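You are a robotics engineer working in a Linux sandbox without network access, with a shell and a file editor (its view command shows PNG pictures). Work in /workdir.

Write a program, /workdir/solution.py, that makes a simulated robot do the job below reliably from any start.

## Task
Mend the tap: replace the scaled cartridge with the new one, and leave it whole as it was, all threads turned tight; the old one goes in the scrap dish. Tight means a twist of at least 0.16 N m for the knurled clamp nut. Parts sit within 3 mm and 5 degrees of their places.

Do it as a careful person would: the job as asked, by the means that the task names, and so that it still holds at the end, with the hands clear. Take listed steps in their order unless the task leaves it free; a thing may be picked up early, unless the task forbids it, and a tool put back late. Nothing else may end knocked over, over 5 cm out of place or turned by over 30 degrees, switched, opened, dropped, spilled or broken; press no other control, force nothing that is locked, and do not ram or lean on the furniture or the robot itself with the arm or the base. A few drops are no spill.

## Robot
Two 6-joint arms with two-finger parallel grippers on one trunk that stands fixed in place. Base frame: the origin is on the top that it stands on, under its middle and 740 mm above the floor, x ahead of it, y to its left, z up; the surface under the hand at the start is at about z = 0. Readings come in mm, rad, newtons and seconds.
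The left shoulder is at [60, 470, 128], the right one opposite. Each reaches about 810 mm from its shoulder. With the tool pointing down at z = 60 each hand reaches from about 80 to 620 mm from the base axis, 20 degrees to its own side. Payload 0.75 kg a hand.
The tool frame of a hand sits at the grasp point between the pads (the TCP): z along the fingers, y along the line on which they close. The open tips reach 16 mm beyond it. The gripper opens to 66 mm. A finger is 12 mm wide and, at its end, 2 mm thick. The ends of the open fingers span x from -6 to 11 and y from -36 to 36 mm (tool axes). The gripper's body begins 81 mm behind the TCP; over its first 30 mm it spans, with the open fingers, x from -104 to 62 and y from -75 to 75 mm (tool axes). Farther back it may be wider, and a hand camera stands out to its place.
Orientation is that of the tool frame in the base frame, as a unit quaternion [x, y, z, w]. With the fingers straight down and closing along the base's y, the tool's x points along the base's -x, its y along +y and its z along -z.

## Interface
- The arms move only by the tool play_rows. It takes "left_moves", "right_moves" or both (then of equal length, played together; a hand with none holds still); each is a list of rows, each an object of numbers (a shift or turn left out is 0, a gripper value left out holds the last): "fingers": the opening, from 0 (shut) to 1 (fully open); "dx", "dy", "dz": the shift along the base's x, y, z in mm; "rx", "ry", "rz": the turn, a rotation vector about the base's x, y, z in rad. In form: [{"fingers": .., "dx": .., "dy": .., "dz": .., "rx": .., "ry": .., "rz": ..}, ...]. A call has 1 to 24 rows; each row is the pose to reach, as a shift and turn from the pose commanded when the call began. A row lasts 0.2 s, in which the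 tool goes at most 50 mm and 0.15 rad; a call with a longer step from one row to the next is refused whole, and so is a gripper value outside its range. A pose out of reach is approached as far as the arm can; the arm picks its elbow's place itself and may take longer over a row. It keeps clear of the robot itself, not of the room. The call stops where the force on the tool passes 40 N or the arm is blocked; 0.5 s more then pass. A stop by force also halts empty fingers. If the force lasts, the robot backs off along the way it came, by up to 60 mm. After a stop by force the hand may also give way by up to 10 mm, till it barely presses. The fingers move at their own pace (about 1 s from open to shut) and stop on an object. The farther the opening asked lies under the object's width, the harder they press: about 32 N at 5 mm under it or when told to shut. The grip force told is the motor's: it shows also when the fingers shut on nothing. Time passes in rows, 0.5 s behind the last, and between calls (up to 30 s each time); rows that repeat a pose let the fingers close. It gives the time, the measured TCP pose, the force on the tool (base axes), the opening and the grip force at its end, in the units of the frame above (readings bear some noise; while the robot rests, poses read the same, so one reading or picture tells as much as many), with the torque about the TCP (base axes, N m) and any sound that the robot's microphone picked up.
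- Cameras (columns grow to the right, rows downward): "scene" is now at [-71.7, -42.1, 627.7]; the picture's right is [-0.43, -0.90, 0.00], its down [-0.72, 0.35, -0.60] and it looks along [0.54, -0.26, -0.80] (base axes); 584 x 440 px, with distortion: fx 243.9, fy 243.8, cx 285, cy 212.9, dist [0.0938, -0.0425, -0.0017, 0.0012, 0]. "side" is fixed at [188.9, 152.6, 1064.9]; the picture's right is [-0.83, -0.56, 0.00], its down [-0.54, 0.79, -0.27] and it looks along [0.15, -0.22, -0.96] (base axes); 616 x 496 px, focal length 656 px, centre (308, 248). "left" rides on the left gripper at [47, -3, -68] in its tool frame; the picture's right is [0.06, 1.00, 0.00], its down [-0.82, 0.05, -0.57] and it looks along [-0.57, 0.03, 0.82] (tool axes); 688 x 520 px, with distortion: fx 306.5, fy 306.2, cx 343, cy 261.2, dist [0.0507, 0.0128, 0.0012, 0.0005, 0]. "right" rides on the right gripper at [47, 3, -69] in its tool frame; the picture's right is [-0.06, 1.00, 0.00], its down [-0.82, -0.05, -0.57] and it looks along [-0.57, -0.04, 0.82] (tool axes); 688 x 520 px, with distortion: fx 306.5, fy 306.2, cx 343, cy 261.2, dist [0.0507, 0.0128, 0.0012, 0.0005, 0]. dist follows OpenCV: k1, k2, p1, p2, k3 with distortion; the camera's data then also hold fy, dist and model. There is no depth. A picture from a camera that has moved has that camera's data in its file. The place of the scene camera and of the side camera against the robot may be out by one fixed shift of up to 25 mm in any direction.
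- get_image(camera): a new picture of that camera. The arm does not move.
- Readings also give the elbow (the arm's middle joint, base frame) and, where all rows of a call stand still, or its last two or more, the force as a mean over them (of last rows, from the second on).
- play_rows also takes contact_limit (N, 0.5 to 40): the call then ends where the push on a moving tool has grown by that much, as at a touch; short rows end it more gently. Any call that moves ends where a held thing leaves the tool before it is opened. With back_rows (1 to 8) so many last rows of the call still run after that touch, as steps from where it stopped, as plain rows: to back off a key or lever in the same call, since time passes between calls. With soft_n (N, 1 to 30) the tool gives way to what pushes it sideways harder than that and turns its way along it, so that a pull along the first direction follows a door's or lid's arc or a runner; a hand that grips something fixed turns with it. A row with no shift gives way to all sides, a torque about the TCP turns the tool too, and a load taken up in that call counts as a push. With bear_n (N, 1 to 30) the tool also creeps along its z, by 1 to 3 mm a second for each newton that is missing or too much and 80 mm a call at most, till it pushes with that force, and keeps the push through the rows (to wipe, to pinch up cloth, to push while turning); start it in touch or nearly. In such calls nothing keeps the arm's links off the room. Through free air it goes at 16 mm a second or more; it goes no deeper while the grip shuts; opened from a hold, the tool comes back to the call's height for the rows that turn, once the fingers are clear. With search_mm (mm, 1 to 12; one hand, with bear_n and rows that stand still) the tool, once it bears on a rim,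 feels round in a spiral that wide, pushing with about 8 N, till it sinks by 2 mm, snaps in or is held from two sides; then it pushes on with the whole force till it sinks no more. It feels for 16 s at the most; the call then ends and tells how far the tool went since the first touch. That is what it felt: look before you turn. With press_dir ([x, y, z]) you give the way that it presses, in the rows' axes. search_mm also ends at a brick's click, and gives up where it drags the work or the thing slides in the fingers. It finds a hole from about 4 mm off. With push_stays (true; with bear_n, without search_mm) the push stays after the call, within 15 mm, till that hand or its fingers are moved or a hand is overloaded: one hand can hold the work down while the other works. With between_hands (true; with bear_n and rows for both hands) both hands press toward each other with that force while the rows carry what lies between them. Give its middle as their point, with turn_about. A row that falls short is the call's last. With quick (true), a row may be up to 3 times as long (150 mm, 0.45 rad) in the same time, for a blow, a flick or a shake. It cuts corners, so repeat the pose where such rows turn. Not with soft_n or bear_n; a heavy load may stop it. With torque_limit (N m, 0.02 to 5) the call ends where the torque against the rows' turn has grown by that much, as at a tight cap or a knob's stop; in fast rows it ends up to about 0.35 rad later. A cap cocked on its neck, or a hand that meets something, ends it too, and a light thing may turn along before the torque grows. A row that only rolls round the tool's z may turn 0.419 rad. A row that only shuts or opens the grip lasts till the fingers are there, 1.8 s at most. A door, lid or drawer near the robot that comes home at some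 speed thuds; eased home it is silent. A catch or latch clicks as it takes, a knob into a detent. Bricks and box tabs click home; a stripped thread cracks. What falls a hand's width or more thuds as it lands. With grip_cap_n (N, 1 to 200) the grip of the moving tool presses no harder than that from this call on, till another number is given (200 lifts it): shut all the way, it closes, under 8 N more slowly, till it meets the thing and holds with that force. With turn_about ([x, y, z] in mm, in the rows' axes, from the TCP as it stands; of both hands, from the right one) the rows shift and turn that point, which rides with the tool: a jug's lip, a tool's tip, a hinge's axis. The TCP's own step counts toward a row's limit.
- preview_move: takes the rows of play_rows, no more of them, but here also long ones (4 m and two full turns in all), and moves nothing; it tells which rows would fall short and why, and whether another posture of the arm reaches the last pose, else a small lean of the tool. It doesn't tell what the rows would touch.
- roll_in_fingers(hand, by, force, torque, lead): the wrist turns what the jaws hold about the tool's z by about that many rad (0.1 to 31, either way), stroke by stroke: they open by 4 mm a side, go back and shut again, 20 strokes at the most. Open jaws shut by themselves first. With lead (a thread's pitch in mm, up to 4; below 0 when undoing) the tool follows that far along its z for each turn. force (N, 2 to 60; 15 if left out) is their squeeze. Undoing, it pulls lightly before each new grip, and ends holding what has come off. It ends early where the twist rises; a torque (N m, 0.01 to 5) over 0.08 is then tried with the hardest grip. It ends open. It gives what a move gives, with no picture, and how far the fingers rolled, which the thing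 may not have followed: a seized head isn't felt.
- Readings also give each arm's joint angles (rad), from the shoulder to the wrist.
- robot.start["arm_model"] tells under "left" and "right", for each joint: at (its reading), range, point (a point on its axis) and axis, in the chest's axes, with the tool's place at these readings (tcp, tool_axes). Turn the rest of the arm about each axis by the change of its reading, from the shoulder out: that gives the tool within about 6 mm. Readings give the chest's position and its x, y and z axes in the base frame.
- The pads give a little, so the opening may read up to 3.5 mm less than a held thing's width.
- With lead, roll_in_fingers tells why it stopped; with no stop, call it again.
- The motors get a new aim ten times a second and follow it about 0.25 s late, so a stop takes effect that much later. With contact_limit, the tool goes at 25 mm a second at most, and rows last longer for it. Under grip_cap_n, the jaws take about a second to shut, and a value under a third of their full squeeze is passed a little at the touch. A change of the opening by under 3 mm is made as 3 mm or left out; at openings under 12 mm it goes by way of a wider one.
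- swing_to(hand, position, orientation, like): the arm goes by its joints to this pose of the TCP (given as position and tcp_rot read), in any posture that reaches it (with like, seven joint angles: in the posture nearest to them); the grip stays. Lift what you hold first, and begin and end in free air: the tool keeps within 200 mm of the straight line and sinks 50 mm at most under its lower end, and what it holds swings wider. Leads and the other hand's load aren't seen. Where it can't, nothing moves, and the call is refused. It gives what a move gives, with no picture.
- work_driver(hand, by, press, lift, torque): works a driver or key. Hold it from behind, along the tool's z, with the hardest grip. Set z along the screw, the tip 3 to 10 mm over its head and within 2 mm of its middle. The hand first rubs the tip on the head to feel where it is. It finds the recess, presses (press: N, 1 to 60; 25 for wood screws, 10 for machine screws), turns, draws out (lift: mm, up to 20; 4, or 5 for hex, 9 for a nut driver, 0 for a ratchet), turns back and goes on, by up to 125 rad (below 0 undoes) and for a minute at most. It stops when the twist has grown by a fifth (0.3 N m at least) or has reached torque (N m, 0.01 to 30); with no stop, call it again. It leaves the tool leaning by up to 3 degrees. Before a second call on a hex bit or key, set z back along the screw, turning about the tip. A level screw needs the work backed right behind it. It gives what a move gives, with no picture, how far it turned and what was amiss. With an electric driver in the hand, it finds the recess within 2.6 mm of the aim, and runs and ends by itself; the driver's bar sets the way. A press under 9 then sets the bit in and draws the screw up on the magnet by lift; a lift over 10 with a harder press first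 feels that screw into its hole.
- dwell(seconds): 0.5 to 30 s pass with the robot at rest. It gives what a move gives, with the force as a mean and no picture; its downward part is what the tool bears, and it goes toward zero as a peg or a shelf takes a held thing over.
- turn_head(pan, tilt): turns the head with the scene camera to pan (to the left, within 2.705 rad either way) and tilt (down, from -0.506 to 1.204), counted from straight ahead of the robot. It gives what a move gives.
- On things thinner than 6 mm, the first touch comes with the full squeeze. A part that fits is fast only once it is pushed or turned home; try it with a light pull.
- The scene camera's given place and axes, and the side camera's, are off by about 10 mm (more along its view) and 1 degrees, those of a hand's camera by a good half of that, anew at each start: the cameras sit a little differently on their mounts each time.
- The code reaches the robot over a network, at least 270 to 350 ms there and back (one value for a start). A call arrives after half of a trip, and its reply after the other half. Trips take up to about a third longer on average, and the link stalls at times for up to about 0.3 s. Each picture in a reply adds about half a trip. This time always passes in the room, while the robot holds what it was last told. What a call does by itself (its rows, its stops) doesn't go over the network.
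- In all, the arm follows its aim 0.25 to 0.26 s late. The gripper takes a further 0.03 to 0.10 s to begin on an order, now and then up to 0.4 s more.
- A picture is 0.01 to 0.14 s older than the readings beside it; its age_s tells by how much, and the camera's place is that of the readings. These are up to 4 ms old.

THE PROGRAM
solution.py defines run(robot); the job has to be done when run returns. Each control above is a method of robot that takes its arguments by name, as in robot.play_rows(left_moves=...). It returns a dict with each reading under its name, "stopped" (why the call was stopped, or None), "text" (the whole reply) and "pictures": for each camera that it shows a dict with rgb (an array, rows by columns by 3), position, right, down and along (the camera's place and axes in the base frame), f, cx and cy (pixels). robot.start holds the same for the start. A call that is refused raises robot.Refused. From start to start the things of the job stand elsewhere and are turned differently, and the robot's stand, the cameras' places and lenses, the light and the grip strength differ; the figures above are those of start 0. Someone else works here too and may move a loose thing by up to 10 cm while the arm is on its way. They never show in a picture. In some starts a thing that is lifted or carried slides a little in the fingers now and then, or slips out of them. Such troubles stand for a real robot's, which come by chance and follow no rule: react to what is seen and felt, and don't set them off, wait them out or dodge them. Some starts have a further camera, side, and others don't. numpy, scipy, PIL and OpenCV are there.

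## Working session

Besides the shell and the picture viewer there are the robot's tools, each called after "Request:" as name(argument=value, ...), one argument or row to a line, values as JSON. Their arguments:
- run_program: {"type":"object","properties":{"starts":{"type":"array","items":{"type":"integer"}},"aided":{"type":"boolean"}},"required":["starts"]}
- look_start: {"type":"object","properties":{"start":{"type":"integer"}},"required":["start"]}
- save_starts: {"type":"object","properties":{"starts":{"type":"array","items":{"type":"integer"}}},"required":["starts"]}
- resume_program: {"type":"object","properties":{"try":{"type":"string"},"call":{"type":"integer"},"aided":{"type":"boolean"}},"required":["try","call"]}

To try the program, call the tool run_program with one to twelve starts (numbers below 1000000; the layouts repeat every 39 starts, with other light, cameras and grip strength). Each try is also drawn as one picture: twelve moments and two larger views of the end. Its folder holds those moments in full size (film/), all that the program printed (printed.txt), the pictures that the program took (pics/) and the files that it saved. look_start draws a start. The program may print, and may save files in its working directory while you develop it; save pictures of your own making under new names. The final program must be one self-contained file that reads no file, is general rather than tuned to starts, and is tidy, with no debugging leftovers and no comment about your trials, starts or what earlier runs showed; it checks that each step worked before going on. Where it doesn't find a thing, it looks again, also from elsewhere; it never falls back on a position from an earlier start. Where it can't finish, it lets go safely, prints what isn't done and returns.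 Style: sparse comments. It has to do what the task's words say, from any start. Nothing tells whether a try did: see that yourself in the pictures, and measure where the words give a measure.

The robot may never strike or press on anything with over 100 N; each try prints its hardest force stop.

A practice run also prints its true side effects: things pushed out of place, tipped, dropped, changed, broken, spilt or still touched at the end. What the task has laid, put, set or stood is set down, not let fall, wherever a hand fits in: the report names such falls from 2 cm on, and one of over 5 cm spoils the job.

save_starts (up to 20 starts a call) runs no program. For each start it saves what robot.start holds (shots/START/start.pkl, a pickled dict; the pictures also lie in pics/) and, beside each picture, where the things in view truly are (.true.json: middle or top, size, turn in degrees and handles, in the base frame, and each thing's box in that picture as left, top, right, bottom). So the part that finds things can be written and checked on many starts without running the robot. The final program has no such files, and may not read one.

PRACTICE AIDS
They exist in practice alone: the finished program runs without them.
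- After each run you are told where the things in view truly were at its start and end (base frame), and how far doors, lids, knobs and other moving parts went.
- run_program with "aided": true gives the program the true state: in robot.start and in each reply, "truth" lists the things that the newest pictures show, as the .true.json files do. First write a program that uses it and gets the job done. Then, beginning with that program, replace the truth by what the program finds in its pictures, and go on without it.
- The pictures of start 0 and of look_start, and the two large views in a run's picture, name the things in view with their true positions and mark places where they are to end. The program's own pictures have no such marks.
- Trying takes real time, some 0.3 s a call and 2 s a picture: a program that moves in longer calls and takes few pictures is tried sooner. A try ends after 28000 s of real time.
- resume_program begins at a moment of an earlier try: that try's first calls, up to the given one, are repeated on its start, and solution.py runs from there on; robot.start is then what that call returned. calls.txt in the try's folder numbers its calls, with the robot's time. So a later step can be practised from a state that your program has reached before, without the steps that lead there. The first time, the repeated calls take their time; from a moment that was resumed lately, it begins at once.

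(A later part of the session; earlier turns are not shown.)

View /workdir/dev/end34.png

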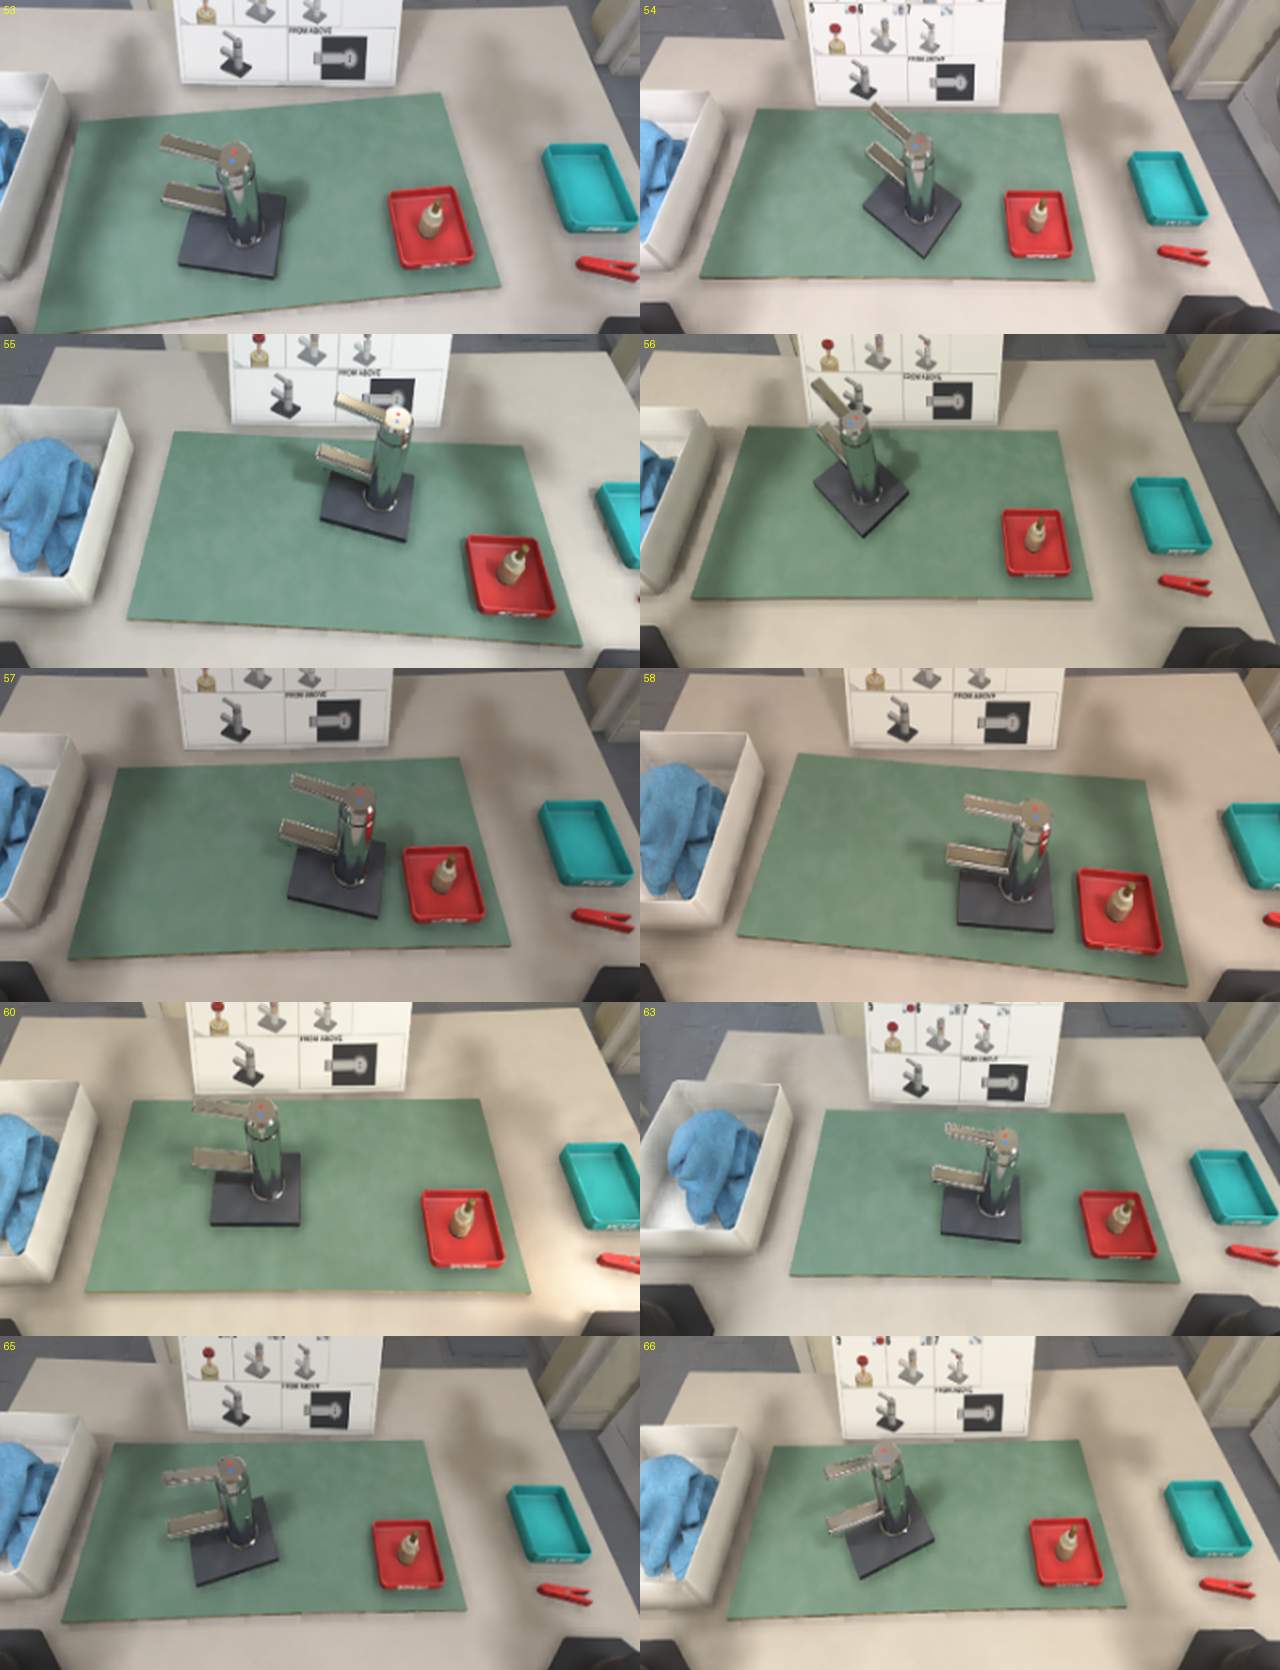

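Request:
run_program(
  starts=[68,69,70,71,74,75,76,77,223,200,228,229],
)

```text
start 68: the program ran to its end; ended at 976 s after 523 calls; force stops 0; side effects: none; picture: runs/035_start68/film.png
truly, at the start (base frame, mm): mixer tap body middle [339.0, 91.0, 62.0], turned -145.0 degrees; new cartridge middle [438.0, -146.0, 45.0], turned 95.0 degrees; chrome shroud middle [313.0, 72.0, 129.0], turned -145.0 degrees; tap lever middle [342.0, 92.0, 179.0], turned -145.0 degrees; scrap dish top [250.0, -217.0, 12.0], turned -92.0 degrees; scrap dish middle [250.0, -217.0, 19.0], turned -92.0 degrees; green work board middle [337.0, 30.0, 4.0], turned -92.0 degrees; leaflet middle [630.0, 18.0, 133.0], turned -90.0 degrees
truly, at the end (base frame, mm): mixer tap body middle [337.0, 92.0, 62.0], turned -146.0 degrees; new cartridge middle [310.0, 74.0, 135.0], turned 94.0 degrees; chrome shroud middle [310.0, 74.0, 129.0], turned -147.0 degrees; tap lever middle [339.0, 94.0, 179.0], turned -145.0 degrees; scaled cartridge middle [250.0, -218.0, 49.0], turned -146.0 degrees; scrap dish top [250.0, -216.0, 12.0], turned -92.0 degrees; blue pyjama top middle [360.0, 542.0, 36.0], its own corners (two of the hem, then the upper outer ends) [[355.0, 621.0, 5.0], [364.0, 549.0, 5.0], [261.0, 492.0, 5.0], [436.0, 596.0, 5.0]], the middle of its top edge [338.0, 458.0, 9.0], 20% lying open; washing tub middle [350.0, 545.0, 42.0], turned 180.0 degrees; peg tray middle [340.0, -460.0, 15.0], turned -90.0 degrees; peg middle [225.0, -450.0, 8.0], turned -100.0 degrees; scrap dish middle [250.0, -216.0, 19.0], turned -92.0 degrees

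start 69: the program ran to its end; ended at 934 s after 495 calls; force stops 0; side effects: none; picture: runs/035_start69/film.png
truly, at the start (base frame, mm): mixer tap body middle [287.0, 76.0, 62.0], turned -126.0 degrees; new cartridge middle [330.0, -98.0, 45.0], turned 111.0 degrees; chrome shroud middle [268.0, 50.0, 129.0], turned -126.0 degrees; tap lever middle [289.0, 79.0, 179.0], turned -126.0 degrees; scrap dish top [256.0, -204.0, 12.0], turned -90.0 degrees; scrap dish middle [256.0, -204.0, 19.0], turned -90.0 degrees; green work board middle [335.0, 46.0, 4.0], turned -90.0 degrees; leaflet middle [643.0, 136.0, 133.0], turned -90.0 degrees
truly, at the end (base frame, mm): mixer tap body middle [284.0, 76.0, 62.0], turned -128.0 degrees; new cartridge middle [264.0, 50.0, 135.0], turned 108.0 degrees; chrome shroud middle [264.0, 50.0, 129.0], turned -127.0 degrees; tap lever middle [286.0, 79.0, 179.0], turned -127.0 degrees; scaled cartridge middle [259.0, -200.0, 49.0], turned -130.0 degrees; scrap dish top [256.0, -204.0, 12.0], turned -90.0 degrees; blue pyjama top middle [360.0, 542.0, 36.0], its own corners (two of the hem, then the upper outer ends) [[355.0, 621.0, 5.0], [364.0, 549.0, 5.0], [261.0, 492.0, 5.0], [436.0, 596.0, 5.0]], the middle of its top edge [338.0, 458.0, 9.0], 20% lying open; washing tub middle [350.0, 545.0, 42.0], turned 180.0 degrees; peg tray middle [340.0, -460.0, 15.0], turned -90.0 degrees; peg middle [225.0, -450.0, 8.0], turned -100.0 degrees; scrap dish middle [256.0, -204.0, 19.0], turned -90.0 degrees

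start 70: the program ran to its end; ended at 886 s after 489 calls; force stops 0; side effects: none; picture: runs/035_start70/film.png
truly, at the start (base frame, mm): mixer tap body middle [353.0, 75.0, 62.0], turned -140.0 degrees; new cartridge middle [346.0, -93.0, 45.0], turned 106.0 degrees; chrome shroud middle [328.0, 54.0, 129.0], turned -140.0 degrees; tap lever middle [356.0, 77.0, 179.0], turned -140.0 degrees; scrap dish top [233.0, -206.0, 12.0], turned -94.0 degrees; scrap dish middle [233.0, -206.0, 19.0], turned -94.0 degrees; green work board middle [330.0, 38.0, 4.0], turned -94.0 degrees; leaflet middle [640.0, 50.0, 133.0], turned -89.0 degrees
truly, at the end (base frame, mm): mixer tap body middle [353.0, 76.0, 62.0], turned -140.0 degrees; new cartridge middle [327.0, 55.0, 135.0], turned 106.0 degrees; chrome shroud middle [328.0, 55.0, 129.0], turned -139.0 degrees; tap lever middle [356.0, 77.0, 179.0], turned -141.0 degrees; scaled cartridge middle [235.0, -204.0, 49.0], turned -139.0 degrees; scrap dish top [233.0, -206.0, 12.0], turned -94.0 degrees; blue pyjama top middle [360.0, 542.0, 36.0], its own corners (two of the hem, then the upper outer ends) [[355.0, 621.0, 5.0], [364.0, 549.0, 5.0], [261.0, 492.0, 5.0], [436.0, 596.0, 5.0]], the middle of its top edge [338.0, 458.0, 9.0], 20% lying open; washing tub middle [350.0, 545.0, 42.0], turned 180.0 degrees; peg tray middle [340.0, -460.0, 15.0], turned -90.0 degrees; peg middle [225.0, -450.0, 8.0], turned -100.0 degrees; scrap dish middle [233.0, -206.0, 19.0], turned -94.0 degrees

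start 71: the program ran to its end; ended at 970 s after 536 calls; force stops 0; side effects: none; picture: runs/035_start71/film.png
truly, at the start (base frame, mm): mixer tap body middle [398.0, 112.0, 62.0], turned -86.0 degrees; new cartridge middle [375.0, -37.0, 45.0], turned 94.0 degrees; chrome shroud middle [401.0, 80.0, 129.0], turned -86.0 degrees; tap lever middle [398.0, 116.0, 179.0], turned -86.0 degrees; scrap dish top [277.0, -193.0, 12.0], turned -91.0 degrees; scrap dish middle [277.0, -193.0, 19.0], turned -91.0 degrees; green work board middle [360.0, 56.0, 4.0], turned -91.0 degrees; leaflet middle [638.0, 52.0, 133.0], turned -90.0 degrees
truly, at the end (base frame, mm): mixer tap body middle [398.0, 112.0, 62.0], turned -86.0 degrees; new cartridge middle [400.0, 80.0, 135.0], turned 94.0 degrees; chrome shroud middle [400.0, 80.0, 129.0], turned -88.0 degrees; tap lever middle [397.0, 115.0, 179.0], turned -86.0 degrees; scaled cartridge middle [278.0, -196.0, 49.0], turned -86.0 degrees; scrap dish top [277.0, -193.0, 12.0], turned -91.0 degrees; blue pyjama top middle [360.0, 542.0, 36.0], its own corners (two of the hem, then the upper outer ends) [[355.0, 621.0, 5.0], [364.0, 549.0, 5.0], [261.0, 492.0, 5.0], [436.0, 596.0, 5.0]], the middle of its top edge [338.0, 458.0, 9.0], 20% lying open; washing tub middle [350.0, 545.0, 42.0], turned 180.0 degrees; peg tray middle [340.0, -460.0, 15.0], turned -90.0 degrees; peg middle [225.0, -450.0, 8.0], turned -100.0 degrees; scrap dish middle [277.0, -193.0, 19.0], turned -91.0 degrees
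Trying again: the thrust collar isn't where it should be

start 74: the program ran to its end; ended at 948 s after 537 calls; force stops 0; side effects: none; picture: runs/035_start74/film.png
truly, at the start (base frame, mm): mixer tap body middle [354.0, 133.0, 62.0], turned -123.0 degrees; new cartridge middle [477.0, -30.0, 45.0], turned -69.0 degrees; chrome shroud middle [336.0, 106.0, 129.0], turned -123.0 degrees; tap lever middle [355.0, 136.0, 179.0], turned -123.0 degrees; scrap dish top [278.0, -199.0, 12.0], turned -89.0 degrees; peg tray middle [340.0, -460.0, 15.0], turned -90.0 degrees; peg middle [225.0, -450.0, 8.0], turned -100.0 degrees; green work board middle [354.0, 52.0, 4.0], turned -89.0 degrees; scrap dish middle [278.0, -199.0, 19.0], turned -89.0 degrees; blue pyjama top middle [359.0, 542.0, 36.0], its own corners (two of the hem, then the upper outer ends) [[354.0, 621.0, 5.0], [364.0, 549.0, 5.0], [261.0, 493.0, 5.0], [436.0, 597.0, 5.0]], the middle of its top edge [338.0, 458.0, 9.0], 20% lying open; washing tub middle [350.0, 545.0, 42.0], turned 180.0 degrees; leaflet middle [635.0, 50.0, 133.0], turned -90.0 degrees
truly, at the end (base frame, mm): mixer tap body middle [354.0, 133.0, 62.0], turned -123.0 degrees; new cartridge middle [336.0, 107.0, 135.0], turned -69.0 degrees; chrome shroud middle [336.0, 106.0, 129.0], turned -124.0 degrees; tap lever middle [356.0, 136.0, 179.0], turned -124.0 degrees; scaled cartridge middle [278.0, -198.0, 49.0], turned -123.0 degrees; scrap dish top [279.0, -199.0, 12.0], turned -89.0 degrees; blue pyjama top middle [359.0, 542.0, 36.0], its own corners (two of the hem, then the upper outer ends) [[354.0, 621.0, 5.0], [364.0, 549.0, 5.0], [261.0, 493.0, 5.0], [436.0, 597.0, 5.0]], the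 middle of its top edge [338.0, 458.0, 9.0], 20% lying open; washing tub middle [350.0, 545.0, 42.0], turned 180.0 degrees; peg tray middle [340.0, -460.0, 15.0], turned -90.0 degrees; peg middle [225.0, -450.0, 8.0], turned -100.0 degrees; scrap dish middle [279.0, -199.0, 19.0], turned -89.0 degrees

start 75: the program ran to its end; ended at 1064 s after 574 calls; force stops 0; side effects: none; picture: runs/035_start75/film.png
truly, at the start (base frame, mm): mixer tap body middle [377.0, 125.0, 62.0], turned -55.0 degrees; new cartridge middle [333.0, -84.0, 45.0], turned 36.0 degrees; chrome shroud middle [395.0, 98.0, 129.0], turned -55.0 degrees; tap lever middle [375.0, 128.0, 179.0], turned -55.0 degrees; scrap dish top [285.0, -200.0, 12.0], turned -90.0 degrees; scrap dish middle [285.0, -200.0, 19.0], turned -90.0 degrees; green work board middle [365.0, 50.0, 4.0], turned -90.0 degrees; leaflet middle [640.0, 58.0, 133.0], turned -90.0 degrees; blue pyjama top middle [360.0, 542.0, 36.0], its own corners (two of the hem, then the upper outer ends) [[355.0, 621.0, 5.0], [364.0, 549.0, 5.0], [261.0, 492.0, 5.0], [436.0, 596.0, 5.0]], the middle of its top edge [338.0, 458.0, 9.0], 20% lying open
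truly, at the end (base frame, mm): mixer tap body middle [376.0, 126.0, 62.0], turned -55.0 degrees; new cartridge middle [395.0, 99.0, 135.0], turned 35.0 degrees; chrome shroud middle [395.0, 99.0, 129.0], turned -57.0 degrees; tap lever middle [375.0, 129.0, 179.0], turned -57.0 degrees; scaled cartridge middle [284.0, -199.0, 49.0], turned -57.0 degrees; scrap dish top [285.0, -200.0, 12.0], turned -90.0 degrees; blue pyjama top middle [360.0, 542.0, 36.0], its own corners (two of the hem, then the upper outer ends) [[355.0, 621.0, 5.0], [364.0, 549.0, 5.0], [261.0, 492.0, 5.0], [436.0, 596.0, 5.0]], the middle of its top edge [338.0, 458.0, 9.0], 20% lying open; washing tub middle [350.0, 545.0, 42.0], turned 180.0 degrees; peg tray middle [340.0, -460.0, 15.0], turned -90.0 degrees; peg middle [225.0, -450.0, 8.0], turned -100.0 degrees; scrap dish middle [285.0, -200.0, 19.0], turned -90.0 degrees

start 76: the program ran to its end; ended at 986 s after 525 calls; force stops 0; side effects: none; picture: runs/035_start76/film.png
truly, at the start (base frame, mm): mixer tap body middle [276.0, 143.0, 62.0], turned -98.0 degrees; new cartridge middle [408.0, -70.0, 45.0], turned -106.0 degrees; chrome shroud middle [272.0, 111.0, 129.0], turned -98.0 degrees; tap lever middle [277.0, 146.0, 179.0], turned -98.0 degrees; scrap dish top [260.0, -180.0, 12.0], turned -92.0 degrees; peg tray middle [340.0, -460.0, 15.0], turned -90.0 degrees; peg middle [225.0, -450.0, 8.0], turned -100.0 degrees; green work board middle [347.0, 68.0, 4.0], turned -92.0 degrees; blue pyjama top middle [359.0, 542.0, 36.0], its own corners (two of the hem, then the upper outer ends) [[354.0, 621.0, 5.0], [364.0, 549.0, 5.0], [261.0, 493.0, 5.0], [436.0, 597.0, 5.0]], the middle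 of its top edge [338.0, 458.0, 9.0], 20% lying open; washing tub middle [350.0, 545.0, 42.0], turned 180.0 degrees; scrap dish middle [260.0, -180.0, 19.0], turned -92.0 degrees; leaflet middle [635.0, 50.0, 133.0], turned -90.0 degrees
truly, at the end (base frame, mm): mixer tap body middle [277.0, 142.0, 62.0], turned -99.0 degrees; new cartridge middle [271.0, 110.0, 135.0], turned -106.0 degrees; chrome shroud middle [272.0, 110.0, 129.0], turned -98.0 degrees; tap lever middle [278.0, 146.0, 179.0], turned -100.0 degrees; scaled cartridge middle [263.0, -178.0, 49.0], turned -98.0 degrees; scrap dish top [261.0, -180.0, 12.0], turned -91.0 degrees; blue pyjama top middle [359.0, 542.0, 36.0], its own corners (two of the hem, then the upper outer ends) [[354.0, 621.0, 5.0], [364.0, 549.0, 5.0], [261.0, 493.0, 5.0], [436.0, 597.0, 5.0]], the middle of its top edge [338.0, 458.0, 9.0], 20% lying open; washing tub middle [350.0, 545.0, 42.0], turned 180.0 degrees; peg tray middle [340.0, -460.0, 15.0], turned -90.0 degrees; peg middle [225.0, -450.0, 8.0], turned -100.0 degrees; scrap dish middle [261.0, -180.0, 19.0], turned -91.0 degrees

start 77: the program ran to its end; ended at 955 s after 534 calls; force stops 0; side effects: none; picture: runs/035_start77/film.png
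truly, at the start (base frame, mm): mixer tap body middle [382.0, 114.0, 62.0], turned -40.0 degrees; new cartridge middle [455.0, -31.0, 45.0], turned -88.0 degrees; chrome shroud middle [407.0, 94.0, 129.0], turned -40.0 degrees; tap lever middle [380.0, 117.0, 179.0], turned -40.0 degrees; scrap dish top [280.0, -221.0, 12.0], turned -90.0 degrees; peg tray middle [340.0, -460.0, 15.0], turned -90.0 degrees; peg middle [225.0, -450.0, 8.0], turned -100.0 degrees; green work board middle [360.0, 28.0, 4.0], turned -90.0 degrees; scrap dish middle [280.0, -221.0, 19.0], turned -90.0 degrees; leaflet middle [635.0, 50.0, 133.0], turned -90.0 degrees
truly, at the end (base frame, mm): mixer tap body middle [382.0, 115.0, 62.0], turned -40.0 degrees; new cartridge middle [407.0, 94.0, 135.0], turned -88.0 degrees; chrome shroud middle [407.0, 94.0, 129.0], turned -39.0 degrees; tap lever middle [380.0, 117.0, 179.0], turned -40.0 degrees; scaled cartridge middle [283.0, -221.0, 49.0], turned -39.0 degrees; scrap dish top [280.0, -221.0, 12.0], turned -90.0 degrees; blue pyjama top middle [359.0, 542.0, 36.0], its own corners (two of the hem, then the upper outer ends) [[354.0, 621.0, 5.0], [364.0, 549.0, 5.0], [261.0, 493.0, 5.0], [436.0, 597.0, 5.0]], the middle of its top edge [338.0, 458.0, 9.0], 20% lying open; washing tub middle [350.0, 545.0, 42.0], turned 180.0 degrees; peg tray middle [340.0, -460.0, 15.0], turned -90.0 degrees; peg middle [225.0, -450.0, 8.0], turned -100.0 degrees; scrap dish middle [280.0, -221.0, 19.0], turned -90.0 degrees

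start 223: the program ran to its end; ended at 1010 s after 539 calls; force stops 0; side effects: none; picture: runs/035_start223/film.png
truly, at the start (base frame, mm): mixer tap body middle [408.0, 56.0, 62.0], turned -113.0 degrees; new cartridge middle [413.0, -173.0, 45.0], turned -108.0 degrees; chrome shroud middle [395.0, 26.0, 129.0], turned -113.0 degrees; tap lever middle [409.0, 59.0, 179.0], turned -113.0 degrees; scrap dish top [283.0, -217.0, 12.0], turned -90.0 degrees; scrap dish middle [283.0, -217.0, 19.0], turned -90.0 degrees; green work board middle [361.0, 33.0, 4.0], turned -90.0 degrees; leaflet middle [640.0, 63.0, 133.0], turned -90.0 degrees
truly, at the end (base frame, mm): mixer tap body middle [400.0, 55.0, 62.0], turned -117.0 degrees; new cartridge middle [385.0, 26.0, 135.0], turned -113.0 degrees; chrome shroud middle [385.0, 26.0, 129.0], turned -117.0 degrees; tap lever middle [402.0, 58.0, 179.0], turned -119.0 degrees; scaled cartridge middle [282.0, -218.0, 49.0], turned -115.0 degrees; scrap dish top [283.0, -217.0, 12.0], turned -90.0 degrees; blue pyjama top middle [360.0, 542.0, 36.0], its own corners (two of the hem, then the upper outer ends) [[355.0, 621.0, 5.0], [364.0, 549.0, 5.0], [261.0, 492.0, 5.0], [436.0, 596.0, 5.0]], the middle of its top edge [338.0, 458.0, 9.0], 20% lying open; washing tub middle [350.0, 545.0, 42.0], turned 180.0 degrees; peg tray middle [340.0, -460.0, 15.0], turned -90.0 degrees; peg middle [225.0, -450.0, 8.0], turned -100.0 degrees; scrap dish middle [283.0, -217.0, 19.0], turned -90.0 degrees

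start 200: the program ran to its end; ended at 1061 s after 597 calls; force stops 0; side effects: none; picture: runs/035_start200/film.png
truly, at the start (base frame, mm): mixer tap body middle [374.0, 45.0, 62.0], turned -111.0 degrees; new cartridge middle [451.0, -149.0, 45.0], turned -53.0 degrees; chrome shroud middle [363.0, 14.0, 129.0], turned -111.0 degrees; tap lever middle [376.0, 48.0, 179.0], turned -111.0 degrees; scrap dish top [272.0, -179.0, 12.0], turned -89.0 degrees; scrap dish middle [272.0, -179.0, 19.0], turned -89.0 degrees; green work board middle [350.0, 72.0, 4.0], turned -89.0 degrees; leaflet middle [635.0, 97.0, 133.0], turned -89.0 degrees
truly, at the end (base frame, mm): mixer tap body middle [365.0, 44.0, 62.0], turned -118.0 degrees; new cartridge middle [349.0, 16.0, 135.0], turned -61.0 degrees; chrome shroud middle [349.0, 15.0, 129.0], turned -121.0 degrees; tap lever middle [366.0, 47.0, 179.0], turned -118.0 degrees; scaled cartridge middle [276.0, -168.0, 49.0], turned -114.0 degrees; scrap dish top [272.0, -178.0, 12.0], turned -89.0 degrees; blue pyjama top middle [359.0, 542.0, 36.0], its own corners (two of the hem, then the upper outer ends) [[354.0, 621.0, 5.0], [364.0, 549.0, 5.0], [261.0, 493.0, 5.0], [436.0, 597.0, 5.0]], the middle of its top edge [338.0, 458.0, 9.0], 20% lying open; washing tub middle [350.0, 545.0, 42.0], turned 180.0 degrees; peg tray middle [340.0, -460.0, 15.0], turned -90.0 degrees; peg middle [225.0, -450.0, 8.0], turned -100.0 degrees; scrap dish middle [272.0, -178.0, 19.0], turned -89.0 degrees
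Trying again: the lever isn't in its place
Trying again: the lever isn't in its place

start 228: the program ran to its end; ended at 1392 s after 726 calls; force stops 0; side effects: none; picture: runs/035_start228/film.png
truly, at the start (base frame, mm): mixer tap body middle [337.0, -14.0, 62.0], turned -65.0 degrees; new cartridge middle [444.0, -160.0, 45.0], turned -152.0 degrees; chrome shroud middle [351.0, -44.0, 129.0], turned -65.0 degrees; tap lever middle [336.0, -11.0, 179.0], turned -65.0 degrees; scrap dish top [267.0, -228.0, 12.0], turned -90.0 degrees; scrap dish middle [267.0, -228.0, 19.0], turned -90.0 degrees; green work board middle [345.0, 23.0, 4.0], turned -90.0 degrees; peg middle [225.0, -450.0, 8.0], turned -100.0 degrees; peg tray middle [340.0, -460.0, 15.0], turned -90.0 degrees; leaflet middle [635.0, 4.0, 133.0], turned -90.0 degrees
truly, at the end (base frame, mm): mixer tap body middle [327.0, -38.0, 62.0], turned -51.0 degrees; new cartridge middle [347.0, -63.0, 135.0], turned -138.0 degrees; knurled clamp nut middle [347.0, -63.0, 125.0], turned 134.0 degrees; chrome shroud middle [347.0, -63.0, 129.0], turned 160.0 degrees; tap lever middle [324.0, -36.0, 179.0], turned -50.0 degrees; scaled cartridge middle [268.0, -226.0, 49.0], turned -66.0 degrees; scrap dish top [267.0, -227.0, 12.0], turned -90.0 degrees; blue pyjama top middle [360.0, 542.0, 36.0], its own corners (two of the hem, then the upper outer ends) [[355.0, 621.0, 5.0], [364.0, 549.0, 5.0], [261.0, 492.0, 5.0], [436.0, 596.0, 5.0]], the middle of its top edge [338.0, 458.0, 9.0], 20% lying open; washing tub middle [350.0, 545.0, 42.0], turned 180.0 degrees; peg tray middle [340.0, -460.0, 15.0], turned -90.0 degrees; peg middle [225.0, -450.0, 8.0], turned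 -100.0 degrees; scrap dish middle [267.0, -227.0, 19.0], turned -90.0 degrees
Trying again: the right arm was held back
Trying again: the right arm was held back
Trying again: the right arm was held back
Trying again: the right arm was held back
Trying again: the right arm was held back
Trying again: the shroud has slid in the fingers
Trying again: the shroud isn't where it should be
Trying again: the right arm stopped: stopped in row 14 (right hand): the held thing left the tool; the commanded pose is now the measured one

start 229: the program ran to its end; ended at 963 s after 501 calls; force stops 0; side effects: none; picture: runs/035_start229/film.png
truly, at the start (base frame, mm): mixer tap body middle [257.0, -35.0, 62.0], turned -77.0 degrees; new cartridge middle [361.0, -170.0, 45.0], turned 91.0 degrees; chrome shroud middle [264.0, -67.0, 129.0], turned -77.0 degrees; tap lever middle [256.0, -32.0, 179.0], turned -77.0 degrees; scrap dish top [267.0, -214.0, 12.0], turned -87.0 degrees; scrap dish middle [267.0, -214.0, 19.0], turned -87.0 degrees; blue pyjama top middle [360.0, 542.0, 36.0], its own corners (two of the hem, then the upper outer ends) [[355.0, 621.0, 5.0], [364.0, 549.0, 5.0], [261.0, 492.0, 5.0], [436.0, 596.0, 5.0]], the middle of its top edge [338.0, 458.0, 9.0], 20% lying open; washing tub middle [350.0, 545.0, 42.0], turned 180.0 degrees; peg middle [225.0, -450.0, 8.0], turned -100.0 degrees; peg tray middle [340.0, -460.0, 15.0], turned -90.0 degrees; green work board middle [333.0, 40.0, 4.0], turned -87.0 degrees
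truly, at the end (base frame, mm): mixer tap body middle [257.0, -36.0, 62.0], turned -78.0 degrees; new cartridge middle [264.0, -69.0, 135.0], turned 91.0 degrees; thrust collar middle [264.0, -69.0, 138.0], turned -74.0 degrees; heat limiter ring middle [264.0, -69.0, 153.0], turned -77.0 degrees; knurled clamp nut middle [264.0, -68.0, 125.0], turned 120.0 degrees; chrome shroud middle [264.0, -68.0, 129.0], turned -79.0 degrees; tap lever middle [255.0, -34.0, 179.0], turned -75.0 degrees; scaled cartridge middle [268.0, -215.0, 49.0], turned -78.0 degrees; scrap dish top [267.0, -214.0, 12.0], turned -87.0 degrees; blue pyjama top middle [360.0, 542.0, 36.0], its own corners (two of the hem, then the upper outer ends) [[355.0, 621.0, 5.0], [364.0, 549.0, 5.0], [261.0, 492.0, 5.0], [436.0, 596.0, 5.0]], the middle of its top edge [338.0, 458.0, 9.0], 20% lying open; washing tub middle [350.0, 545.0, 42.0], turned 180.0 degrees; peg tray middle [340.0, -460.0, 15.0], turned -90.0 degrees; peg middle [225.0, -450.0, 8.0], turned -100.0 degrees; scrap dish middle [267.0, -214.0, 19.0], turned -87.0 degrees
```

```bash
cd /workdir && sed -n 1,420p solution.py
```

```text
"""Replaces the cartridge of a mixer tap. Lengths are in mm; poses are 4 x 4 matrices in the base frame."""
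from contextlib import contextmanager, suppress
from copy import copy
from functools import partial

import cv2
import numpy as np
from scipy.spatial.transform import Rotation

UP = np.array([0.0, 0.0, 1.0])
FULL_OPEN = 66.0
TIP = 16.0
PAD = np.array([3.5, 0.0, TIP])


class Trouble(Exception):
    """The job can't go on."""


class Mishap(Trouble):
    """A step went wrong and may be tried again."""


def turn(axis, angle):
    angle = np.asarray(angle, float)
    i, j = (axis + 1) % 3, (axis + 2) % 3
    m = np.zeros(angle.shape + (3, 3))
    m[..., axis, axis] = 1
    m[..., i, i] = m[..., j, j] = np.cos(angle)
    m[..., j, i] = np.sin(angle)
    m[..., i, j] = -m[..., j, i]
    return m


def from_rotvec(v):
    return cv2.Rodrigues(np.asarray(v, float))[0]


def to_rotvec(m):
    return Rotation.from_matrix(m).as_rotvec()


def norm(v):
    return np.linalg.norm(v, axis=-1)


def unit(v):
    return v / (norm(v)[..., None] + 1e-12)


def wrap(angle):
    return (angle + np.pi) % (2 * np.pi) - np.pi


def frame(position=(0, 0, 0), rotation=np.eye(3)):
    position, rotation = np.asarray(position, float), np.asarray(rotation, float)
    m = np.zeros(np.broadcast_shapes(position.shape[:-1], rotation.shape[:-2]) + (4, 4))
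    m[..., :3, :3], m[..., :3, 3], m[..., 3, 3] = rotation, position, 1
    return m


def flat(x, y, yaw, z=0.0):
    return frame((x, y, z), turn(2, yaw))


def shifted(pose, by):
    return frame(pose[..., :3, 3] + by, pose[..., :3, :3])


def nudged(pose, six):
    return pose @ frame(six[:3], from_rotvec(six[3:]))


def apply(pose, points):
    return np.asarray(points, float) @ np.swapaxes(pose[..., :3, :3], -1, -2) + pose[..., None, :3, 3]


def heading(v):
    return np.arctan2(v[..., 1], v[..., 0])


def levelled(pose):
    return frame(pose[:3, 3], turn(2, heading(pose[:3, 0])))


def upright(pose):
    return pose[..., 2, 2] > 0.7


def lying(pose):
    return np.abs(pose[..., 2, 2]) <= 0.7


def downward(yaw, tilt=0.0):
    """Tool axes: camera looking towards yaw, fingers leaning that way by tilt."""
    return turn(2, yaw) @ turn(1, np.pi - np.asarray(tilt))


def camera_pose(shot):
    u, _, v = np.linalg.svd(np.array([shot["right"], shot["down"], shot["along"]], float).T)
    return frame(shot["position"], u @ v)


class Arm:
    """Kinematics and motion of one arm. Joint vectors are true angles: reading + offset."""

    JOINTS = [0, 1, 3, 4, 5, 6]
    STIFFNESS = 1e3 * np.array([43, 200, 190, 10, 37, 10])
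    STIR = 0.016 * np.array([(1, 1), (-1, 1), (-1, 0), (-1, -1), (1, -1), (1, 0), (0, 0), (0, 0)]) @ np.eye(6)[3:5]

    def __init__(self, robot, side):
        self.robot, self.side = robot, side
        model = robot.start["arm_model"][side]
        point = np.array(model["point"]) + robot.start["chest position"]
        at = np.array(model["at"])[self.JOINTS]
        self.limits = np.array(model["range"])[self.JOINTS]
        self.sense = np.sign(model["axis"][0][2])
        self.shoulder = point[1]
        upper = point[3] - point[1]
        self.upper = norm(upper)
        self.crook = np.arcsin(upper @ turn(2, self.sense * at[0])[:, 0] / self.upper) - at[1]
        self.fore = norm(point[5] - point[3])
        self.hand = norm(np.array(model["tcp"]) - model["point"][5])
        self.given_mount = np.linalg.inv(self.tool(at)) @ camera_pose(robot.start["pictures"][side])
        self.offset, self.sag, self.heard = np.zeros(6), np.zeros(6), ""
        self.take(robot.start)
        self.command, self.in_step = self.tool(self.reading), False

    def links(self, q):
        """Elbow, wrist and tool frame."""
        q = np.moveaxis(np.asarray(q, float), -1, 0)
        base = turn(2, self.sense * q[0])
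        elbow = self.shoulder + self.upper * (base @ turn(1, q[1] + self.crook))[..., 2]
        fore = base @ turn(1, q[1] + q[2] - np.pi / 2)
        wrist = elbow + self.fore * fore[..., 0]
        axes = fore @ turn(0, self.sense * q[3]) @ turn(1, q[4]) @ turn(0, self.sense * q[5]) @ turn(1, np.pi / 2)
        return elbow, wrist, frame(wrist + self.hand * axes[..., 2], axes)

    def tool(self, q):
        return self.links(q)[2]

    def joints(self, pose, roll=0.0):
        """Inverse kinematics; a pose out of reach gives a straight elbow."""
        w = pose[..., :3, 3] - self.hand * pose[..., :3, 2] - self.shoulder
        yaw, d = heading(w), norm(w)
        bend = np.arccos(np.clip((d * d - self.upper**2 - self.fore**2) / (2 * self.upper * self.fore), -1, 1))
        lean = np.arccos(w[..., 2] / d) - np.arctan2(self.fore * np.sin(bend), self.upper + self.fore * np.cos(bend))
        fore = turn(2, yaw) @ turn(1, lean + bend - np.pi / 2)
        m = np.swapaxes(fore, -1, -2) @ pose[..., :3, :3] @ turn(1, -np.pi / 2)
        last = self.sense * np.arctan2(m[..., 0, 1], m[..., 0, 2])
        return np.stack([self.sense * yaw, lean - self.crook, bend + self.crook,
                         self.sense * np.arctan2(m[..., 1, 0], -m[..., 2, 0]),
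                         np.arccos(np.clip(m[..., 0, 0], -1, 1)), roll + wrap(last - roll)], -1)

    def spare(self, q):
        """Distance from the joint limits, the straight elbow and the straight wrist."""
        low, high = self.limits.T.copy()
        low[2], low[3], high[3], low[4] = self.crook + 0.15, -1.5, 1.5, 0.3
        return np.minimum(q - self.offset - low, high - q + self.offset).min(-1)

    @property
    def q(self):
        return self.reading + self.offset

    @property
    def pose(self):
        return self.tool(self.q)

    @property
    def tips(self):
        return apply(self.pose, [PAD])[0]

    def take(self, reply):
        q = np.array(reply[self.side + "_joint angles"])[self.JOINTS]
        # The position reading is finer than the joint readings.
        here = self.tool(q)[:3, 3]
        jac = (self.tool(q + 1e-4 * np.eye(6))[:, :3, 3] - here).T / 1e-4
        miss = np.array(reply[self.side + "_position"]) - here
        self.reading = q + jac.T @ np.linalg.solve(jac @ jac.T + 150**2 * np.eye(3), miss)
        self.width = reply[self.side + "_gripper_width"]
        self.force = np.array(reply[self.side + "_wrist_force"])
        self.moment = np.array(reply[self.side + "_moment"])
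        self.heard += str(reply.get("heard", ""))

    def resistance(self, way):
        """The force against going up (1) or down (-1): the mean of what elbow and shoulder tell, less friction."""
        _, wrist, tool = self.links(self.reading)
        out = unit((wrist - self.shoulder) * (1, 1, 0))
        torque = np.cross(wrist - self.shoulder, self.force) @ np.cross(out, UP)
        by_shoulder = torque / ((tool[:3, 3] - self.shoulder) @ out)
        return -way * (self.force[2] + by_shoulder) / 2 - 2

    def band(self, q):
        """How far a command has to lead each joint before friction lets it move."""
        reach = norm((self.tool(q)[:3, 3] - self.shoulder)[:2])
        return np.array([1.6, 0.023 * reach, 5.2, 2.0, 2.0, 2.0]) * 1e-3

    def sides(self):
        """Where the command lies within each joint's band, from -1 to 1."""
        lead = self.joints(self.command, self.reading[5]) - self.reading - self.sag
        return np.clip(lead / self.band(self.q), -1, 1)

    def swing(self, pose):
        """Goes to a pose as it is read; from then on the command is known."""
        like = np.insert(self.joints(pose), 2, 0.0)
        reply = self.robot.swing_to(hand=self.side, position=pose[:3, 3].tolist(), like=like.tolist(),
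                                    orientation=Rotation.from_matrix(pose[:3, :3]).as_quat().tolist())
        self.take(reply)
        self.command = self.tool(self.reading) if reply["stopped"] else pose
        self.sag = np.clip(self.joints(self.command, self.reading[5]) - self.reading, -0.03, 0.03)
        self.in_step = not reply["stopped"]

    def play(self, commands, fingers=None, **options):
        """Sends commanded tool poses as rows; returns why the call stopped, or None."""
        rows, spin = [], np.zeros(3)
        for pose in commands:
            v = to_rotvec(pose[:3, :3] @ self.command[:3, :3].T)
            spin = min(v, v - 2 * np.pi * unit(v), key=lambda w: norm(w - spin))
            values = np.r_[pose[:3, 3] - self.command[:3, 3], spin]
            rows.append(dict(zip(("dx", "dy", "dz", "rx", "ry", "rz"), map(float, values))))
            if fingers is not None:
                rows[-1]["fingers"] = float(np.clip(fingers / FULL_OPEN, 0, 1))
        reply = self.robot.play_rows(**{self.side + "_moves": rows}, **options)
        self.take(reply)
        stopped = reply["stopped"] or ("out of reach" if "out of reach" in reply["text"] else None)
        self.command = self.tool(self.reading) if stopped else commands[-1]
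        self.in_step &= not stopped and np.abs(self.sag).max() < 0.04
        return stopped

    def obey(self, commands, fingers=None):
        """Sends commanded joint vectors, one a row; a long first step is split up."""
        first = np.linalg.inv(self.command) @ self.tool(commands[0])
        rows = int(max(norm(first[:3, 3]) / 40, norm(to_rotvec(first[:3, :3])) / 0.125))
        commands = [*np.linspace(self.joints(self.command, commands[0][5]), commands[0], rows + 2)[1:-1], *commands]
        for i in range(0, len(commands), 24):
            stopped = self.play(list(self.tool(commands[i:i + 24])), fingers)
            if stopped:
                raise Mishap("the " + self.side + " arm stopped: " + stopped)

    def follow(self, path, fingers=None):
        """Runs along joint vectors, one a row, leading each joint by its friction band."""
        side, mark, commands = self.sides(), self.q, []
        for q in path:
            moves = np.abs(q - mark) > 8e-4
            side, mark = np.where(moves, np.sign(q - mark), side), np.where(moves, q, mark)
            commands.append(mark - self.offset + self.sag + self.band(q) * side)
        self.obey(commands + commands[-1:] * 2, fingers)
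        if np.abs(mark - self.q).max() > 0.12 or self.resistance(-1) > 12:
            self.relax()
            raise Mishap("the " + self.side + " arm was held back")
        self.sag = np.clip(self.sag + mark - self.q, -0.05, 0.05)

    def sweep(self, *stops):
        """Rows through joint vectors, straight in joint space, eased at both ends."""
        path = np.concatenate([stops[:1]] + [np.linspace(a, b, 13)[1:] for a, b in zip(stops, stops[1:])])
        poses = self.tool(path)
        shift = norm(np.diff(poses[:, :3, 3], axis=0))
        angle = norm(to_rotvec(poses[1:, :3, :3] @ np.swapaxes(poses[:-1, :3, :3], 1, 2)))
        rows = np.r_[0, np.cumsum(np.maximum(shift / 30, angle / 0.11) + 1e-6)]
        n = int(np.ceil(rows[-1]))
        pace = np.r_[0.5, np.ones(n - 1), 0.35, 0.15] if n > 1 else np.ones(1)
        return list(np.array([np.interp(np.cumsum(pace) / pace.sum() * rows[-1], rows, q) for q in path.T]).T)

    def slide(self, pose, step=10.0):
        if self.spare(self.joints(pose, self.q[5])) < -0.1:
            raise Mishap("the " + self.side + " hand can't reach there")
        here = self.pose
        way, spin = pose[:3, 3] - here[:3, 3], to_rotvec(pose[:3, :3] @ here[:3, :3].T)
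        n = max(1, int(np.ceil(max(norm(way) / step, norm(spin) / 0.08))))
        self.follow([self.joints(frame(here[:3, 3] + way * t, from_rotvec(spin * t) @ here[:3, :3]), self.q[5])
                     for t in np.arange(1, n + 1) / n])

    def rise(self, by, step=10.0):
        """Lifts the fingers straight up; at the end of its reach the hand leans for that."""
        pose = shifted(self.pose, max(by, 0) * UP)
        axis = unit(np.cross(pose[:3, 3] - self.shoulder, UP))
        poses = frame(pose[:3, 3], [from_rotvec(lean * axis) @ pose[:3, :3] for lean in np.arange(0, 0.3, 0.02)])
        self.slide(poses[(self.spare(self.joints(poses, self.q[5])) > 0).argmax()], step)

    def settle(self, pose, point, across=0.5, height=1.0):
        """Comes down in free air till a point of the tool is where the pose has it."""
        point = np.r_[point, 1]
        for n in range(9):
            miss = (pose @ point - self.pose @ point)[:3]
            spin = to_rotvec(pose[:3, :3] @ self.pose[:3, :3].T)
            if norm(miss[:2]) < across + 0.08 * n and abs(miss[2]) < height and norm(spin) < 0.03:
                return
            if norm(miss[:2]) > 5 or norm(spin) > 0.03 or not -9 < miss[2] < height:
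                self.slide(shifted(pose, 4 * UP))
                continue
            near = self.tool(self.q + 1e-4 * np.eye(6))
            jac = np.c_[(near @ point - self.pose @ point)[:, :3],
                        40 * to_rotvec(near[:, :3, :3] @ self.pose[:3, :3].T)].T / 1e-4
            dq = np.linalg.solve(jac, np.eye(6)[2] * miss[2] * 0.85 * (miss[2] < -height))
            # Sideways corrections are left to the joints with the least friction.
            light = [0, 3, 4, 5]
            if norm(miss[:2]) > 0.7 * across:
                dq[light] += 0.8 * np.linalg.lstsq(jac[:, light], np.r_[miss[:2], 0, 40 * spin], rcond=None)[0]
            self.follow([self.q + dq])

    def drive(self, way, longest=4.0, aim=None, stir_above=np.inf):
        """Goes straight up (1) or down (-1) step by step. Yields how far it is held back, and by what force.

        Above the given height the wrist stirs meanwhile, so that a held part finds its way past a rim.
        """
        line, side = shifted(self.pose, -self.pose[2, 3] * UP), self.sides()
        aim = self.tips if aim is None else aim
        lag, step, trim = 0.0, min(4.0, longest), np.zeros(6)
        while lag < 100:
            height = self.pose[2, 3]
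            wobble = self.STIR if height > stir_above else np.zeros((3, 6))
            shares = np.r_[np.linspace(0, 1, len(wobble)), 1]
            path = self.joints(shifted(line, np.outer(height + way * step * shares, UP)), self.q[5])
            side = np.where(np.abs(path[-1] - path[0]) > 1e-4 * step, np.sign(path[-1] - path[0]), side)
            # The lag is taken up by bending each joint as an upright force does, so nothing pushes sideways.
            jac = (apply(self.tool(self.q + 1e-4 * np.eye(6)), [PAD])[:, 0] - self.tips).T / 1e-4
            bend = jac[2] / self.STIFFNESS
            lead = self.band(self.q) * side + way * lag * bend / (jac[2] @ bend) + trim
            stopped = self.play(list(self.tool(path[1:] - self.offset + self.sag + lead + wobble)))
            if stopped and "force" not in stopped:
                raise Mishap("the " + self.side + " arm stopped: " + stopped)
            went, miss = way * (self.pose[2, 3] - height), (aim - self.tips)[:2]
            lag, force = (np.inf, np.inf) if stopped else (max(0.0, lag + step - went), self.resistance(way))
            step = min(2 * step, longest) if lag < 3 else min(7.0, 2 * longest) if went < 1.5 and force < 14 else 3.5
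            trim[[0, 4]] += np.linalg.lstsq(jac[:2, [0, 4]], 0.7 * unit(miss) * max(norm(miss) - 0.4, 0), rcond=None)[0]
            trim = np.clip(trim, -0.025, 0.025) * (0.9, 0, 0, 0, 1, 0)
            yield lag, force

    def relax(self):
        self.obey([self.reading + self.sag] * 2)

    def roll(self, angle, step=0.4, **options):
        """Turns the last joint alone, clockwise as seen from behind the tool."""
        angles = np.linspace(0, angle, int(np.ceil(abs(angle) / step)) + 1)[1:]
        return self.play(list(self.command @ frame(rotation=turn(2, np.r_[angles, angle]))), **options)

    def grip(self, opening, force=200):
        self.play([self.command] * 3, fingers=opening, grip_cap_n=force)


BOARD_TOP = 8.0
BOARD_HALF = np.array([165.0, 340.0])
BOARD_COLOUR = np.array([96.0, 120.0, 103.0], np.float32)
PLATE_TOP = 21.7
PLATE_HALF = np.array([74.8, 59.8])
DISH_HALF = np.array([55.0, 55.0])
AXIS_ON_PLATE = -20.0
# Outline of a finger as its camera sees it: tool x, distance from the pad, tool z.
FINGER = np.array([[22, 80, -30], [22, 30, -30], [16.9, 26.2, -30], [9.2, 0.1, 16], [-0.8, 0, 15.6], [-24.4, 6.6, -50]])


def greenness(rgb):
    return rgb[..., 1] - (rgb[..., 0] + rgb[..., 2]) / 2


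def sample(image, uv):
    shape = uv.shape[:-1]
    uv = uv.reshape(-1, 2).astype(np.float32)
    rows = np.resize(uv, (len(uv) // 4096 + 1, min(4096, len(uv) + 1), 2))
    values = cv2.remap(image, rows, None, cv2.INTER_LINEAR, borderMode=cv2.BORDER_REPLICATE)
    return values.reshape((-1,) + image.shape[2:])[:len(uv)].reshape(shape + image.shape[2:])


def grid(*axes):
    return np.stack(np.meshgrid(*axes, indexing="ij"), -1)


class Picture:
    """A picture in colours scaled to those of the board, with the camera's model."""

    def __init__(self, shot, arm=None):
        self.shot, self.arm, self.colours = shot, arm, {}
        if arm:
            self.reading, self.width = arm.reading, arm.width
        rgb = cv2.GaussianBlur(shot["rgb"].astype(np.float32), (0, 0), 0.8)
        some = rgb[::4, ::4].reshape(-1, 3)
        level = some.mean(1)
        blueness = some[:, 2] / (some[:, 1] + 1)
        board = some[(level > 45) & (greenness(some) > 0.11 * level) & (np.abs(blueness - 0.78) < 0.22)]
        self.rgb = rgb * BOARD_COLOUR / np.median(board, 0) if len(board) > 200 else rgb
        self.green = greenness(self.rgb)
        self.grey = self.rgb.mean(2)
        self.root = np.sqrt(self.rgb + 10)
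        self.glare = np.clip((rgb.min(2) - 170) / 40, 0, 1)
        self.free = np.ones(self.grey.shape, np.float32)
        self.camera = camera_pose(shot)

    def project(self, points, camera=None):
        camera = self.camera if camera is None else camera
        p = (points - camera[:3, 3]) @ camera[:3, :3]
        depth = np.maximum(p[..., 2], 1.0)
        x, y = p[..., 0] / depth, p[..., 1] / depth
        k1, k2, p1, p2, k3 = self.shot["dist"]
        r = np.minimum(x * x + y * y, 3.0)
        a = 1 + r * (k1 + r * (k2 + r * k3))
        return np.stack([self.shot["f"] * (x * a + 2 * p1 * x * y + p2 * (r + 2 * x * x)) + self.shot["cx"],
                         self.shot["fy"] * (y * a + p1 * (r + 2 * y * y) + 2 * p2 * x * y) + self.shot["cy"]], -1)

    def likeness(self, colour):
        if colour not in self.colours:
            r, g, b = np.moveaxis(self.rgb, -1, 0) / (self.grey + 8)
            green = np.minimum(g - (r + b) / 2 - 0.05, g - r) / 0.06
            amount = {"green": green, "not green": 1 - green,
                      "white": np.minimum(1 - green, np.minimum((self.grey - 55) / 20, (0.45 - np.abs(r - b)) / 0.15)),
                      "tan": np.minimum(np.minimum(r - b - 0.08, r - g + 0.02), 0.35 - r + g) / 0.06,
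                      "red": np.minimum(r - g - 0.3, 0.35 - g + b) / 0.2,
                      "brass": np.maximum(np.minimum(g - b - 0.25, r - g + 0.15) / 0.2, 0.8 * self.glare),
                      "blue": (b - np.maximum(r, g) - 0.08) / 0.15}[colour]
            self.colours[colour] = np.clip(amount, 0, 1).astype(np.float32)
        return self.colours[colour]

    def shows(self, uv):
        return sample(self.free, uv) > 0.5

    def mask_fingers(self, mount):
        free = np.zeros(self.grey.shape, np.uint8)
        free[3:-3, 3:-3] = 1
        if self.arm:
            for side in (-1, 1):
                corners = finger_outline(self.width, side)
```

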